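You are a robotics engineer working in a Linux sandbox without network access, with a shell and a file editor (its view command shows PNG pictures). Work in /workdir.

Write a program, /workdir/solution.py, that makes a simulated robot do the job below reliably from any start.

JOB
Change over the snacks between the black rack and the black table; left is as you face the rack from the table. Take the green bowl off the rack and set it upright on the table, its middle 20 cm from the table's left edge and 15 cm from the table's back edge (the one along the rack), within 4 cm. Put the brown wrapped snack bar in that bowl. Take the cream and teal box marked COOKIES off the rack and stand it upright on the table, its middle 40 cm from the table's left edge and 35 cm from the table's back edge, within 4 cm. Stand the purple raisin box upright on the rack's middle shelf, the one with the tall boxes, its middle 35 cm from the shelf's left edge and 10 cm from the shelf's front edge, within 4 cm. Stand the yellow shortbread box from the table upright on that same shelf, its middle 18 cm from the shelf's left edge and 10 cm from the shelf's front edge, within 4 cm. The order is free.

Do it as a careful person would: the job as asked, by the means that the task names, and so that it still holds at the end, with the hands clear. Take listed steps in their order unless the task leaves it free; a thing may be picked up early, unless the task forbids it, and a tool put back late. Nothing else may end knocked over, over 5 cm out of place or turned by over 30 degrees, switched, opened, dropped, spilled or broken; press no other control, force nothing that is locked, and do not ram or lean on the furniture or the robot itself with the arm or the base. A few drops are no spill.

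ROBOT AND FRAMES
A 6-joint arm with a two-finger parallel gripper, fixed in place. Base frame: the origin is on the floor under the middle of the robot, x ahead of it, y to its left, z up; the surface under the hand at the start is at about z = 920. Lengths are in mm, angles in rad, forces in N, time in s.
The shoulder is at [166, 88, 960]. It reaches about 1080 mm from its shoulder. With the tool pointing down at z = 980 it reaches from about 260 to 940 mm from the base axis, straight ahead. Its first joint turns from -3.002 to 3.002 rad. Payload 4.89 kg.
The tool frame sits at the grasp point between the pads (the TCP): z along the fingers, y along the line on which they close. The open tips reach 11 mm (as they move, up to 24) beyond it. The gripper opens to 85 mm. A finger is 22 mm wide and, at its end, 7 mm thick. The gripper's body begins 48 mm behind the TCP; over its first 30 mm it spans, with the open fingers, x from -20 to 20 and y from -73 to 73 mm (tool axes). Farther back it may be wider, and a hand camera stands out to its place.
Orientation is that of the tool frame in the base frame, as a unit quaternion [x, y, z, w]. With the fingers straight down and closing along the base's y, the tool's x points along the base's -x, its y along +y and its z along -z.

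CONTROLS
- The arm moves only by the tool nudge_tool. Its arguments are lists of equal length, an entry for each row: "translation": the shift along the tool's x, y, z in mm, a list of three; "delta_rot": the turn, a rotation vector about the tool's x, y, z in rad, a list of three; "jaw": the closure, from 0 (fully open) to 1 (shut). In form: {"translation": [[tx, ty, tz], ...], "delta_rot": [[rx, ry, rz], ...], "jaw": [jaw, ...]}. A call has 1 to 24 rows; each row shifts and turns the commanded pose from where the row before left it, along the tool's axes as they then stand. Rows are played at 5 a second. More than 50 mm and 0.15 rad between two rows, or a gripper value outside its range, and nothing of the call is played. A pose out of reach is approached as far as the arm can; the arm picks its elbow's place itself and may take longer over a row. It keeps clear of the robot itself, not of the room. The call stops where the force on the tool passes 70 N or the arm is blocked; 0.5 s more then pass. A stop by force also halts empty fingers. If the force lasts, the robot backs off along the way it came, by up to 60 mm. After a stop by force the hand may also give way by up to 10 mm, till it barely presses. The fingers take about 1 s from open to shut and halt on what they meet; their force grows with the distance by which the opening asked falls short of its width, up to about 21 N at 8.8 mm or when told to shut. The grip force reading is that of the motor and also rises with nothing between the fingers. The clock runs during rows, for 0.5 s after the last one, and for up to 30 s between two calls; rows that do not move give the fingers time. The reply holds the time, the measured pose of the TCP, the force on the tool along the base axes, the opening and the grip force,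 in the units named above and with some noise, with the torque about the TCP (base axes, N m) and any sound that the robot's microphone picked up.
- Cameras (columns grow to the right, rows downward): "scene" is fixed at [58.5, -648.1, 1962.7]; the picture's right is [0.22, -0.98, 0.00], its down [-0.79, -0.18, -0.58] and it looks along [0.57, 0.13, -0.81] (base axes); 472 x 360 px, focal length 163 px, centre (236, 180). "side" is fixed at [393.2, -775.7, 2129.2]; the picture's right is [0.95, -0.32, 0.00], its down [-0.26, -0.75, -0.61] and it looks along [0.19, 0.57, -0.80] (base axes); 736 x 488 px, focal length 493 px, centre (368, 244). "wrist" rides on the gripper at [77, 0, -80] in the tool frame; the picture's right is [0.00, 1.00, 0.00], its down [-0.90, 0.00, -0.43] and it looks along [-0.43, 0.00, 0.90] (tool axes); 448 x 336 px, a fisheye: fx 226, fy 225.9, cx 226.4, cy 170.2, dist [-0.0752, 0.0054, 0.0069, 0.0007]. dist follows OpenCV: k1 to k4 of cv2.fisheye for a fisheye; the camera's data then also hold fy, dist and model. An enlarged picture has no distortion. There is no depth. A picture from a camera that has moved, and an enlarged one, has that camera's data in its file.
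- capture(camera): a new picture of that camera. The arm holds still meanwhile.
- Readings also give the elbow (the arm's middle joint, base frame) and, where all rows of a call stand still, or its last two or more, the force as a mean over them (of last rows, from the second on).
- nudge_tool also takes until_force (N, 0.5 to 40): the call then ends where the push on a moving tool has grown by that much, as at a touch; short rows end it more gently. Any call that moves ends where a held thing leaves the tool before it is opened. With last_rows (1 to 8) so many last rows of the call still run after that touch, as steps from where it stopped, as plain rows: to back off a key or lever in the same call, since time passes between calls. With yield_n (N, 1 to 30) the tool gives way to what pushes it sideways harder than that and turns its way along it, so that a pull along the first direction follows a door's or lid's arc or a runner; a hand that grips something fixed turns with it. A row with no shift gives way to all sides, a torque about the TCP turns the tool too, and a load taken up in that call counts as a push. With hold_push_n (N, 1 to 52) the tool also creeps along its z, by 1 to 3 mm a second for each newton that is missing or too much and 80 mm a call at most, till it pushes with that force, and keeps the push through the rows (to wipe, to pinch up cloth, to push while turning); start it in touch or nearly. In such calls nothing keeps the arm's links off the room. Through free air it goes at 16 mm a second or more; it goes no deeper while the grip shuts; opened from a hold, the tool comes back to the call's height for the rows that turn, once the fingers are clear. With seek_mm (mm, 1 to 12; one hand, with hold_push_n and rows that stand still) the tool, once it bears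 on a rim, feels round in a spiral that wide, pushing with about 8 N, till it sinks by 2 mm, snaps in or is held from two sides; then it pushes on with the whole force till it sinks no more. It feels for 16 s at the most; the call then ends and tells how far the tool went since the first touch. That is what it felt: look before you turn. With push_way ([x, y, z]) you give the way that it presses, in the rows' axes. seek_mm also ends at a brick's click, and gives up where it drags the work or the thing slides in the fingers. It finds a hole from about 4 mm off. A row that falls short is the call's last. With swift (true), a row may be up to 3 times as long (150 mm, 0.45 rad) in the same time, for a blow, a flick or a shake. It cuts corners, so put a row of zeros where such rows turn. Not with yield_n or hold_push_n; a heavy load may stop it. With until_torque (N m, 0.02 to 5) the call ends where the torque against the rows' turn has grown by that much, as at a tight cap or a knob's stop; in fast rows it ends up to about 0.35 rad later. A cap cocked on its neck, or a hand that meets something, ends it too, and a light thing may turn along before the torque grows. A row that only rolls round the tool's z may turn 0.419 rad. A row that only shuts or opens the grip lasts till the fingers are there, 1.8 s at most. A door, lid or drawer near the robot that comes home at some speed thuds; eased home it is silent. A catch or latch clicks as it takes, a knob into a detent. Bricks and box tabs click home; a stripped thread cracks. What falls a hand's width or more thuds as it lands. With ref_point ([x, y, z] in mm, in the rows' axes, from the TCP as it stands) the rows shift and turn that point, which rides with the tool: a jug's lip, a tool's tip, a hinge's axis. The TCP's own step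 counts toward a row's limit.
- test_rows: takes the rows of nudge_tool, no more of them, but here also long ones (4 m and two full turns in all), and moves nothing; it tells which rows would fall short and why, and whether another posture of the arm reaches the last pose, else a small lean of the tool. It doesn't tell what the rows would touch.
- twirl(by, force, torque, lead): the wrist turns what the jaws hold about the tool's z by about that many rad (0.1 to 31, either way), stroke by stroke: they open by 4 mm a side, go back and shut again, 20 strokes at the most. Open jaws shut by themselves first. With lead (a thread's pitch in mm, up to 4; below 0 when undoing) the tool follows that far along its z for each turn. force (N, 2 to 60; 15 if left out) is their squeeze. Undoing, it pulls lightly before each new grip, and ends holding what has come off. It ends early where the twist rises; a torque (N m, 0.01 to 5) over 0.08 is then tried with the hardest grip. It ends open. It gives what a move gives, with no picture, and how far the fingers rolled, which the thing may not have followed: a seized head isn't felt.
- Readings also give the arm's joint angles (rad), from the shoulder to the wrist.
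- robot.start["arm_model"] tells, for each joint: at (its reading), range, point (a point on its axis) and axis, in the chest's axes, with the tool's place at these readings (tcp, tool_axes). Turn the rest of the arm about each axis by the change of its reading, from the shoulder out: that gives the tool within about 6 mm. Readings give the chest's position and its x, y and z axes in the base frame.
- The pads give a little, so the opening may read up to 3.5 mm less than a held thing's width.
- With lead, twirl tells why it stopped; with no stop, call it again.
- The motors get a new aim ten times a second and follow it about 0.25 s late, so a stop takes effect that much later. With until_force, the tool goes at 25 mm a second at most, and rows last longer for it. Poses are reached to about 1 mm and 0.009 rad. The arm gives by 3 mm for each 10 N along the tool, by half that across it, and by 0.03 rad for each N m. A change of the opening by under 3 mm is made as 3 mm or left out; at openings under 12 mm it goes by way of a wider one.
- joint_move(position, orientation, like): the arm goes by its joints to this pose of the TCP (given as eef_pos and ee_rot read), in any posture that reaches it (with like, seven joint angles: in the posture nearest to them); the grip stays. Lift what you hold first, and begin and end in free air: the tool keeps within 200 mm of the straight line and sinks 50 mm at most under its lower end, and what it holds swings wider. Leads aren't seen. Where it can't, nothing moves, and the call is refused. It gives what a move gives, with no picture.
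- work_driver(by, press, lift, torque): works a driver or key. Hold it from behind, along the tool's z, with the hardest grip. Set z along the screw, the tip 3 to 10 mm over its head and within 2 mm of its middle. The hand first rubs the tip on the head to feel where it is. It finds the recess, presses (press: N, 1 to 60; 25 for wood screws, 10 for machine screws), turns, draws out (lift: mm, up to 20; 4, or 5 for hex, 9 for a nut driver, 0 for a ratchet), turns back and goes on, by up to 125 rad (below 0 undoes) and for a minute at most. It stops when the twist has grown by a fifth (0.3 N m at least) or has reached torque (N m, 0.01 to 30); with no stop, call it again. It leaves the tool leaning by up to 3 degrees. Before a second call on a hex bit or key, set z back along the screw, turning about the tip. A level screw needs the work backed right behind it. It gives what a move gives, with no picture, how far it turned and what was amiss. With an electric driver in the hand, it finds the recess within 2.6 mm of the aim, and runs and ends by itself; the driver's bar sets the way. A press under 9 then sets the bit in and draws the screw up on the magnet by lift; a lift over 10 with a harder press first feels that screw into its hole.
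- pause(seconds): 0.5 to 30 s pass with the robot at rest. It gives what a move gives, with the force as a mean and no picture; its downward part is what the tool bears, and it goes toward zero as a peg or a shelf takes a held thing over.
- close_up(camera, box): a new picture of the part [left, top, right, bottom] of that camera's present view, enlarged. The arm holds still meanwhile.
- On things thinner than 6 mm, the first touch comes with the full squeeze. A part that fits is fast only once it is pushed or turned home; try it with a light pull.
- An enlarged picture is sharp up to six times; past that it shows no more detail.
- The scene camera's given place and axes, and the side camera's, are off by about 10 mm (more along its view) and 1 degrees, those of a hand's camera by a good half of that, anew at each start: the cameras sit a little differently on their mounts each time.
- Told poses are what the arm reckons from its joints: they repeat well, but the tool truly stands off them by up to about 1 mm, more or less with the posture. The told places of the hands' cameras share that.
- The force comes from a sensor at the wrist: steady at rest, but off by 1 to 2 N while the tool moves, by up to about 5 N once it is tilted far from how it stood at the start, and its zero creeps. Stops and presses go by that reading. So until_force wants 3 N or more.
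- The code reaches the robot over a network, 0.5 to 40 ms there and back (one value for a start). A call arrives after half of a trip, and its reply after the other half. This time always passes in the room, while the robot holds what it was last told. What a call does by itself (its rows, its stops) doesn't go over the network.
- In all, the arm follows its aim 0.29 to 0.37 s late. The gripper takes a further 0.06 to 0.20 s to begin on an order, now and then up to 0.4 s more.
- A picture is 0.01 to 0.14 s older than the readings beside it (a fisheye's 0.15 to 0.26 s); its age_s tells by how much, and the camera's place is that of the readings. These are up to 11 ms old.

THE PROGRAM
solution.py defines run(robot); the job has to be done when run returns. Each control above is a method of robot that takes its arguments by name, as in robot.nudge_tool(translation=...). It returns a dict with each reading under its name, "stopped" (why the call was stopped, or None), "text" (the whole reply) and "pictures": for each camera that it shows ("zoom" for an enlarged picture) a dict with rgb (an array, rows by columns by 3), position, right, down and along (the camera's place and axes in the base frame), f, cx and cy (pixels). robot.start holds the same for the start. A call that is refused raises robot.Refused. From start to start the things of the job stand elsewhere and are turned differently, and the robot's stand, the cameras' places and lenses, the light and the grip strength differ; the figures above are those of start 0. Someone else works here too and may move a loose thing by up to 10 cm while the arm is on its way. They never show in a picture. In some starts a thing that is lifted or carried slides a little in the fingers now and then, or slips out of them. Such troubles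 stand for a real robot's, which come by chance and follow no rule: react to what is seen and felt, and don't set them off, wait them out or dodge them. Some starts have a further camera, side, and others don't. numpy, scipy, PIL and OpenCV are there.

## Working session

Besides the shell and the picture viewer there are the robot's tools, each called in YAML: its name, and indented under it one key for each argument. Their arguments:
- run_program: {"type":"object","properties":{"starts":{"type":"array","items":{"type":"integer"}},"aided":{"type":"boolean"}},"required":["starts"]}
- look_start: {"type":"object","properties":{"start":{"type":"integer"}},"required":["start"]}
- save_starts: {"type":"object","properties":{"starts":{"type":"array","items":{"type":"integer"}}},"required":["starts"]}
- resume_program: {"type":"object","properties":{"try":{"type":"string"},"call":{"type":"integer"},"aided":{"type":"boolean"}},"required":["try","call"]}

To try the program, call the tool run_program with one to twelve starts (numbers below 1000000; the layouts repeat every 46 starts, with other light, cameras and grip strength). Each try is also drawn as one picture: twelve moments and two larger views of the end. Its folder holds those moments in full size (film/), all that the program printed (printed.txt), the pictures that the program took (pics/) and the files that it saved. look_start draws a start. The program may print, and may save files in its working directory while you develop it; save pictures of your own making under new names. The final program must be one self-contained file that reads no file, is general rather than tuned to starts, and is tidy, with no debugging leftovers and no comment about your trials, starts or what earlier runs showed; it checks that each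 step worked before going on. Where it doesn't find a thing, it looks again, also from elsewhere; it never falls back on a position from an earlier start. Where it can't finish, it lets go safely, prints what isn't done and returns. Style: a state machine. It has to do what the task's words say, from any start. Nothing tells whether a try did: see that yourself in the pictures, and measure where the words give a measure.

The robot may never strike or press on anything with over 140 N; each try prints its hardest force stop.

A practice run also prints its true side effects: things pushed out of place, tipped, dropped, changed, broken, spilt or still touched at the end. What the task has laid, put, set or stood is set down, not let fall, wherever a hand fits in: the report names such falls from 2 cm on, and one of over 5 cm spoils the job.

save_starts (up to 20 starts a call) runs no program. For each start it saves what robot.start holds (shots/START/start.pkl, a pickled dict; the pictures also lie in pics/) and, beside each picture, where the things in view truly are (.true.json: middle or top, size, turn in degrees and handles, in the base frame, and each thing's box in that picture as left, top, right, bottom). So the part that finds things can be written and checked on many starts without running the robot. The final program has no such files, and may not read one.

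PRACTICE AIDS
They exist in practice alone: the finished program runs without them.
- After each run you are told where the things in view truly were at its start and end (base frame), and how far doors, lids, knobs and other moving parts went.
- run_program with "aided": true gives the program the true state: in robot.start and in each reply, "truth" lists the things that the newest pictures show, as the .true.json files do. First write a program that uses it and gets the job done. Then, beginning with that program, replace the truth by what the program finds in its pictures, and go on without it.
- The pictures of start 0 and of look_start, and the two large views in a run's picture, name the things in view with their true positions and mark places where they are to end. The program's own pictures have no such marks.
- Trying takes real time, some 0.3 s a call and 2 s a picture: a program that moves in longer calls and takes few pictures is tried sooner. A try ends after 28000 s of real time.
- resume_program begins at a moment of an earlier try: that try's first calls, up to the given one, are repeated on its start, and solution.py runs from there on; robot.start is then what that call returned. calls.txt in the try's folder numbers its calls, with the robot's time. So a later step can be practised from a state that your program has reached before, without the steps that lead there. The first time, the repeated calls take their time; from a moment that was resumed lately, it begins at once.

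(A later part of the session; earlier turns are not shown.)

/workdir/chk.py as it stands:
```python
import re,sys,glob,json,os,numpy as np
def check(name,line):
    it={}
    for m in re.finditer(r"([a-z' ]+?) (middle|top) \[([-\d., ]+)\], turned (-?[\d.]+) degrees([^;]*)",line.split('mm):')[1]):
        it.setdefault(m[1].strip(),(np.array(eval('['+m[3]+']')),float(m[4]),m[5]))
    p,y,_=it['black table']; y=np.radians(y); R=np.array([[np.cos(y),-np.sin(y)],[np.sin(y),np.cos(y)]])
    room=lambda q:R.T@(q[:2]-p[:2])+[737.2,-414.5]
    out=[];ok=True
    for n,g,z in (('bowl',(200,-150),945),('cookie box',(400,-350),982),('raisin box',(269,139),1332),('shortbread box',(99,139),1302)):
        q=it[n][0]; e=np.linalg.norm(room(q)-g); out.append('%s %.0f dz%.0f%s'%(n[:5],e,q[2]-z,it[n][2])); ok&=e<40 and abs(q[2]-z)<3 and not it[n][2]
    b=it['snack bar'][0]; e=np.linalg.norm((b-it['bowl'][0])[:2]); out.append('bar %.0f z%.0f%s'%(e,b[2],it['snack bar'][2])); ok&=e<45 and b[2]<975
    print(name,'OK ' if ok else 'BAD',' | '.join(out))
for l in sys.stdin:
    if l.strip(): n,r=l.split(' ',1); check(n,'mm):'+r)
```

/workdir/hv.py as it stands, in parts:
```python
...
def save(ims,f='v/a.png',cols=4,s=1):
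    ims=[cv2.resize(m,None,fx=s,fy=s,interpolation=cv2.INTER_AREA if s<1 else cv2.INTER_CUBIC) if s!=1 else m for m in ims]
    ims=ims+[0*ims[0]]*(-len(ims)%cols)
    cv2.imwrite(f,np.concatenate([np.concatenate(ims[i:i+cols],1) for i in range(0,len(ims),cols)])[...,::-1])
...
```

```bash
cd /workdir && python chk.py <<'E' | grep -v '^$'
322 bowl middle [518.0, -164.0, 945.0], turned -126.0 degrees; black table top [709.0, -729.0, 920.0], turned -45.0 degrees; cookie box middle [517.0, -448.0, 982.0], turned 25.0 degrees; raisin box middle [771.0, -8.0, 1332.0], turned -135.0 degrees; shortbread box middle [651.0, 113.0, 1302.0], turned -105.0 degrees; snack bar middle [508.0, -161.0, 958.0], turned -15.0 degrees
323 bowl middle [354.0, -430.0, 945.0], turned 109.0 degrees; black table top [86.0, -967.0, 920.0], turned -90.0 degrees; cookie box middle [150.0, -629.0, 982.0], turned 20.0 degrees; raisin box middle [640.0, -497.0, 1332.0], turned 150.0 degrees; shortbread box middle [642.0, -327.0, 1302.0], turned 39.0 degrees; snack bar middle [348.0, -424.0, 959.0], turned -45.0 degrees
324 bowl middle [550.0, -195.0, 945.0], turned 96.0 degrees; black table top [745.0, -764.0, 920.0], turned -45.0 degrees; cookie box middle [548.0, -483.0, 982.0], turned 45.0 degrees; raisin box middle [803.0, -41.0, 1332.0], turned -145.0 degrees; shortbread box middle [686.0, 81.0, 1302.0], turned 26.0 degrees; snack bar middle [539.0, -193.0, 958.0], turned 0.0 degrees
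325 bowl middle [556.0, -193.0, 945.0], turned -123.0 degrees; black table top [745.0, -764.0, 920.0], turned -45.0 degrees; cookie box middle [551.0, -478.0, 982.0], turned 35.0 degrees; raisin box middle [805.0, -40.0, 1332.0], turned -145.0 degrees; shortbread box middle [686.0, 86.0, 1302.0], turned 85.0 degrees; snack bar middle [546.0, -188.0, 958.0], turned -15.0 degrees
326 bowl middle [252.0, -480.0, 945.0], turned -131.0 degrees; black table top [-14.0, -1017.0, 920.0], turned -90.0 degrees; cookie box middle [52.0, -678.0, 982.0], turned 10.0 degrees; raisin box middle [542.0, -549.0, 1332.0], turned 180.0 degrees; shortbread box middle [535.0, -379.0, 1302.0], turned 170.0 degrees; snack bar middle [265.0, -481.0, 958.0], turned 180.0 degrees
327 bowl middle [627.0, -200.0, 945.0], turned -157.0 degrees; black table top [815.0, -764.0, 920.0], turned -45.0 degrees; cookie box middle [617.0, -485.0, 982.0], turned 45.0 degrees; raisin box middle [876.0, -43.0, 1332.0], turned 35.0 degrees; shortbread box middle [758.0, 78.0, 1302.0], turned 75.0 degrees; snack bar middle [619.0, -199.0, 960.0], turned 180.0 degrees
328 bowl middle [623.0, -123.0, 945.0], turned 21.0 degrees; black table top [815.0, -694.0, 920.0], turned -45.0 degrees; cookie box middle [623.0, -408.0, 982.0], turned 45.0 degrees; raisin box middle [876.0, 31.0, 1332.0], turned -125.0 degrees; shortbread box middle [753.0, 153.0, 1302.0], turned 86.0 degrees; snack bar middle [615.0, -122.0, 959.0], turned 0.0 degrees
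329 bowl middle [475.0, 250.0, 945.0], turned -138.0 degrees; black table top [1017.0, -15.0, 920.0], turned 0.0 degrees; cookie box middle [676.0, 52.0, 982.0], turned 89.0 degrees; raisin box middle [545.0, 540.0, 1332.0], turned -91.0 degrees; shortbread box middle [376.0, 537.0, 1302.0], turned 110.0 degrees; snack bar middle [468.0, 239.0, 957.0], turned -121.0 degrees
330 bowl middle [625.0, -122.0, 945.0], turned 141.0 degrees; black table top [815.0, -694.0, 920.0], turned -45.0 degrees; cookie box middle [620.0, -406.0, 982.0], turned 65.0 degrees; raisin box middle [876.0, 32.0, 1332.0], turned 5.0 degrees; shortbread box middle [755.0, 153.0, 1302.0], turned -146.0 degrees; snack bar middle [615.0, -119.0, 958.0], turned -16.0 degrees
331 bowl middle [481.0, -269.0, 945.0], turned 30.0 degrees; black table top [674.0, -835.0, 920.0], turned -45.0 degrees; cookie box middle [472.0, -558.0, 982.0], turned -156.0 degrees; raisin box middle [736.0, -114.0, 1332.0], turned -136.0 degrees; shortbread box middle [613.0, 6.0, 1302.0], turned -105.0 degrees; snack bar middle [473.0, -258.0, 957.0], turned -60.0 degrees
332 bowl middle [692.0, -127.0, 945.0], turned 71.0 degrees; black table top [886.0, -694.0, 920.0], turned -45.0 degrees; cookie box middle [694.0, -409.0, 982.0], turned -135.0 degrees; raisin box middle [943.0, 28.0, 1332.0], turned -165.0 degrees; shortbread box middle [824.0, 149.0, 1302.0], turned 75.0 degrees; snack bar middle [696.0, -117.0, 958.0], turned -105.0 degrees
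333 bowl middle [586.0, -161.0, 945.0], turned -176.0 degrees; black table top [780.0, -729.0, 920.0], turned -45.0 degrees; cookie box middle [567.0, -458.0, 982.0], turned -145.0 degrees; raisin box middle [835.0, -12.0, 1332.0], turned -145.0 degrees; shortbread box middle [720.0, 114.0, 1302.0], turned -125.0 degrees; snack bar middle [576.0, -156.0, 958.0], turned 165.0 degrees
E
echo slip-outs: $(grep -l "left the fingers" runs/069_*/printed.txt runs/071_*/printed.txt | wc -l) tries, $(cat runs/069_*/printed.txt runs/071_*/printed.txt | grep -c "left the fingers") times
echo shifts: $(grep -l "shifted in" runs/069_*/printed.txt runs/071_*/printed.txt | wc -l); echo moved: $(grep -l "not where" runs/069_*/printed.txt runs/071_*/printed.txt | wc -l)
python - <<'E'
from PIL import Image,ImageDraw
import glob
# end view from the hand of every try in which a box left the fingers
S=['069_start317','069_start321','071_start323','071_start324','071_start325','071_start329','071_start333']
W=Image.new('RGB',(448*4,336*2))
for i,s in enumerate(S):
    im=Image.open(sorted(glob.glob(f'/workdir/runs/{s}/pics/*wrist.png'))[-2]).convert('RGB'); ImageDraw.Draw(im).text((5,5),s,fill='yellow'); W.paste(im,(448*(i%4),336*(i//4)))
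W.save('/workdir/v/a.png')
E
```

```text
322 OK  bowl 3 dz0 | cooki 3 dz0 | raisi 2 dz0 | short 2 dz0 | bar 10 z958
323 OK  bowl 4 dz0 | cooki 1 dz0 | raisi 2 dz0 | short 3 dz0 | bar 8 z959
324 OK  bowl 3 dz0 | cooki 5 dz0 | raisi 2 dz0 | short 3 dz0 | bar 11 z958
325 OK  bowl 6 dz0 | cooki 2 dz0 | raisi 2 dz0 | short 7 dz0 | bar 11 z958
326 OK  bowl 2 dz0 | cooki 2 dz0 | raisi 3 dz0 | short 5 dz0 | bar 13 z958
327 OK  bowl 6 dz0 | cooki 7 dz0 | raisi 2 dz0 | short 3 dz0 | bar 8 z960
328 OK  bowl 4 dz0 | cooki 2 dz0 | raisi 3 dz0 | short 5 dz0 | bar 8 z959
329 OK  bowl 5 dz0 | cooki 5 dz0 | raisi 4 dz0 | short 3 dz0 | bar 13 z957
330 OK  bowl 6 dz0 | cooki 5 dz0 | raisi 4 dz0 | short 4 dz0 | bar 10 z958
331 OK  bowl 1 dz0 | cooki 12 dz0 | raisi 2 dz0 | short 2 dz0 | bar 14 z957
332 OK  bowl 1 dz0 | cooki 1 dz0 | raisi 3 dz0 | short 2 dz0 | bar 11 z958
333 OK  bowl 2 dz0 | cooki 24 dz0 | raisi 8 dz0 | short 0 dz0 | bar 11 z958
slip-outs: 11 tries, 13 times
shifts: 10
moved: 9
```

View /workdir/v/a.png

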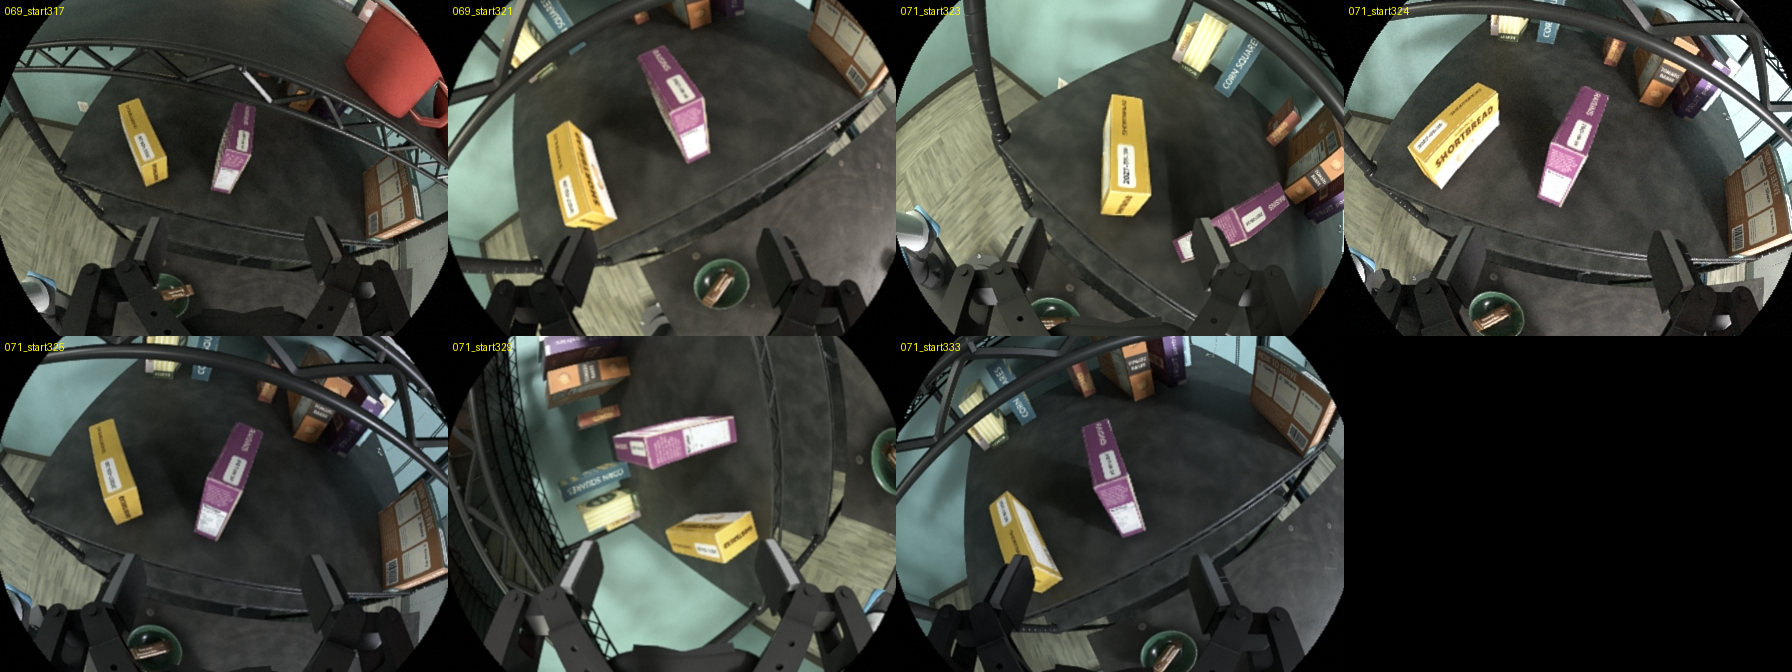

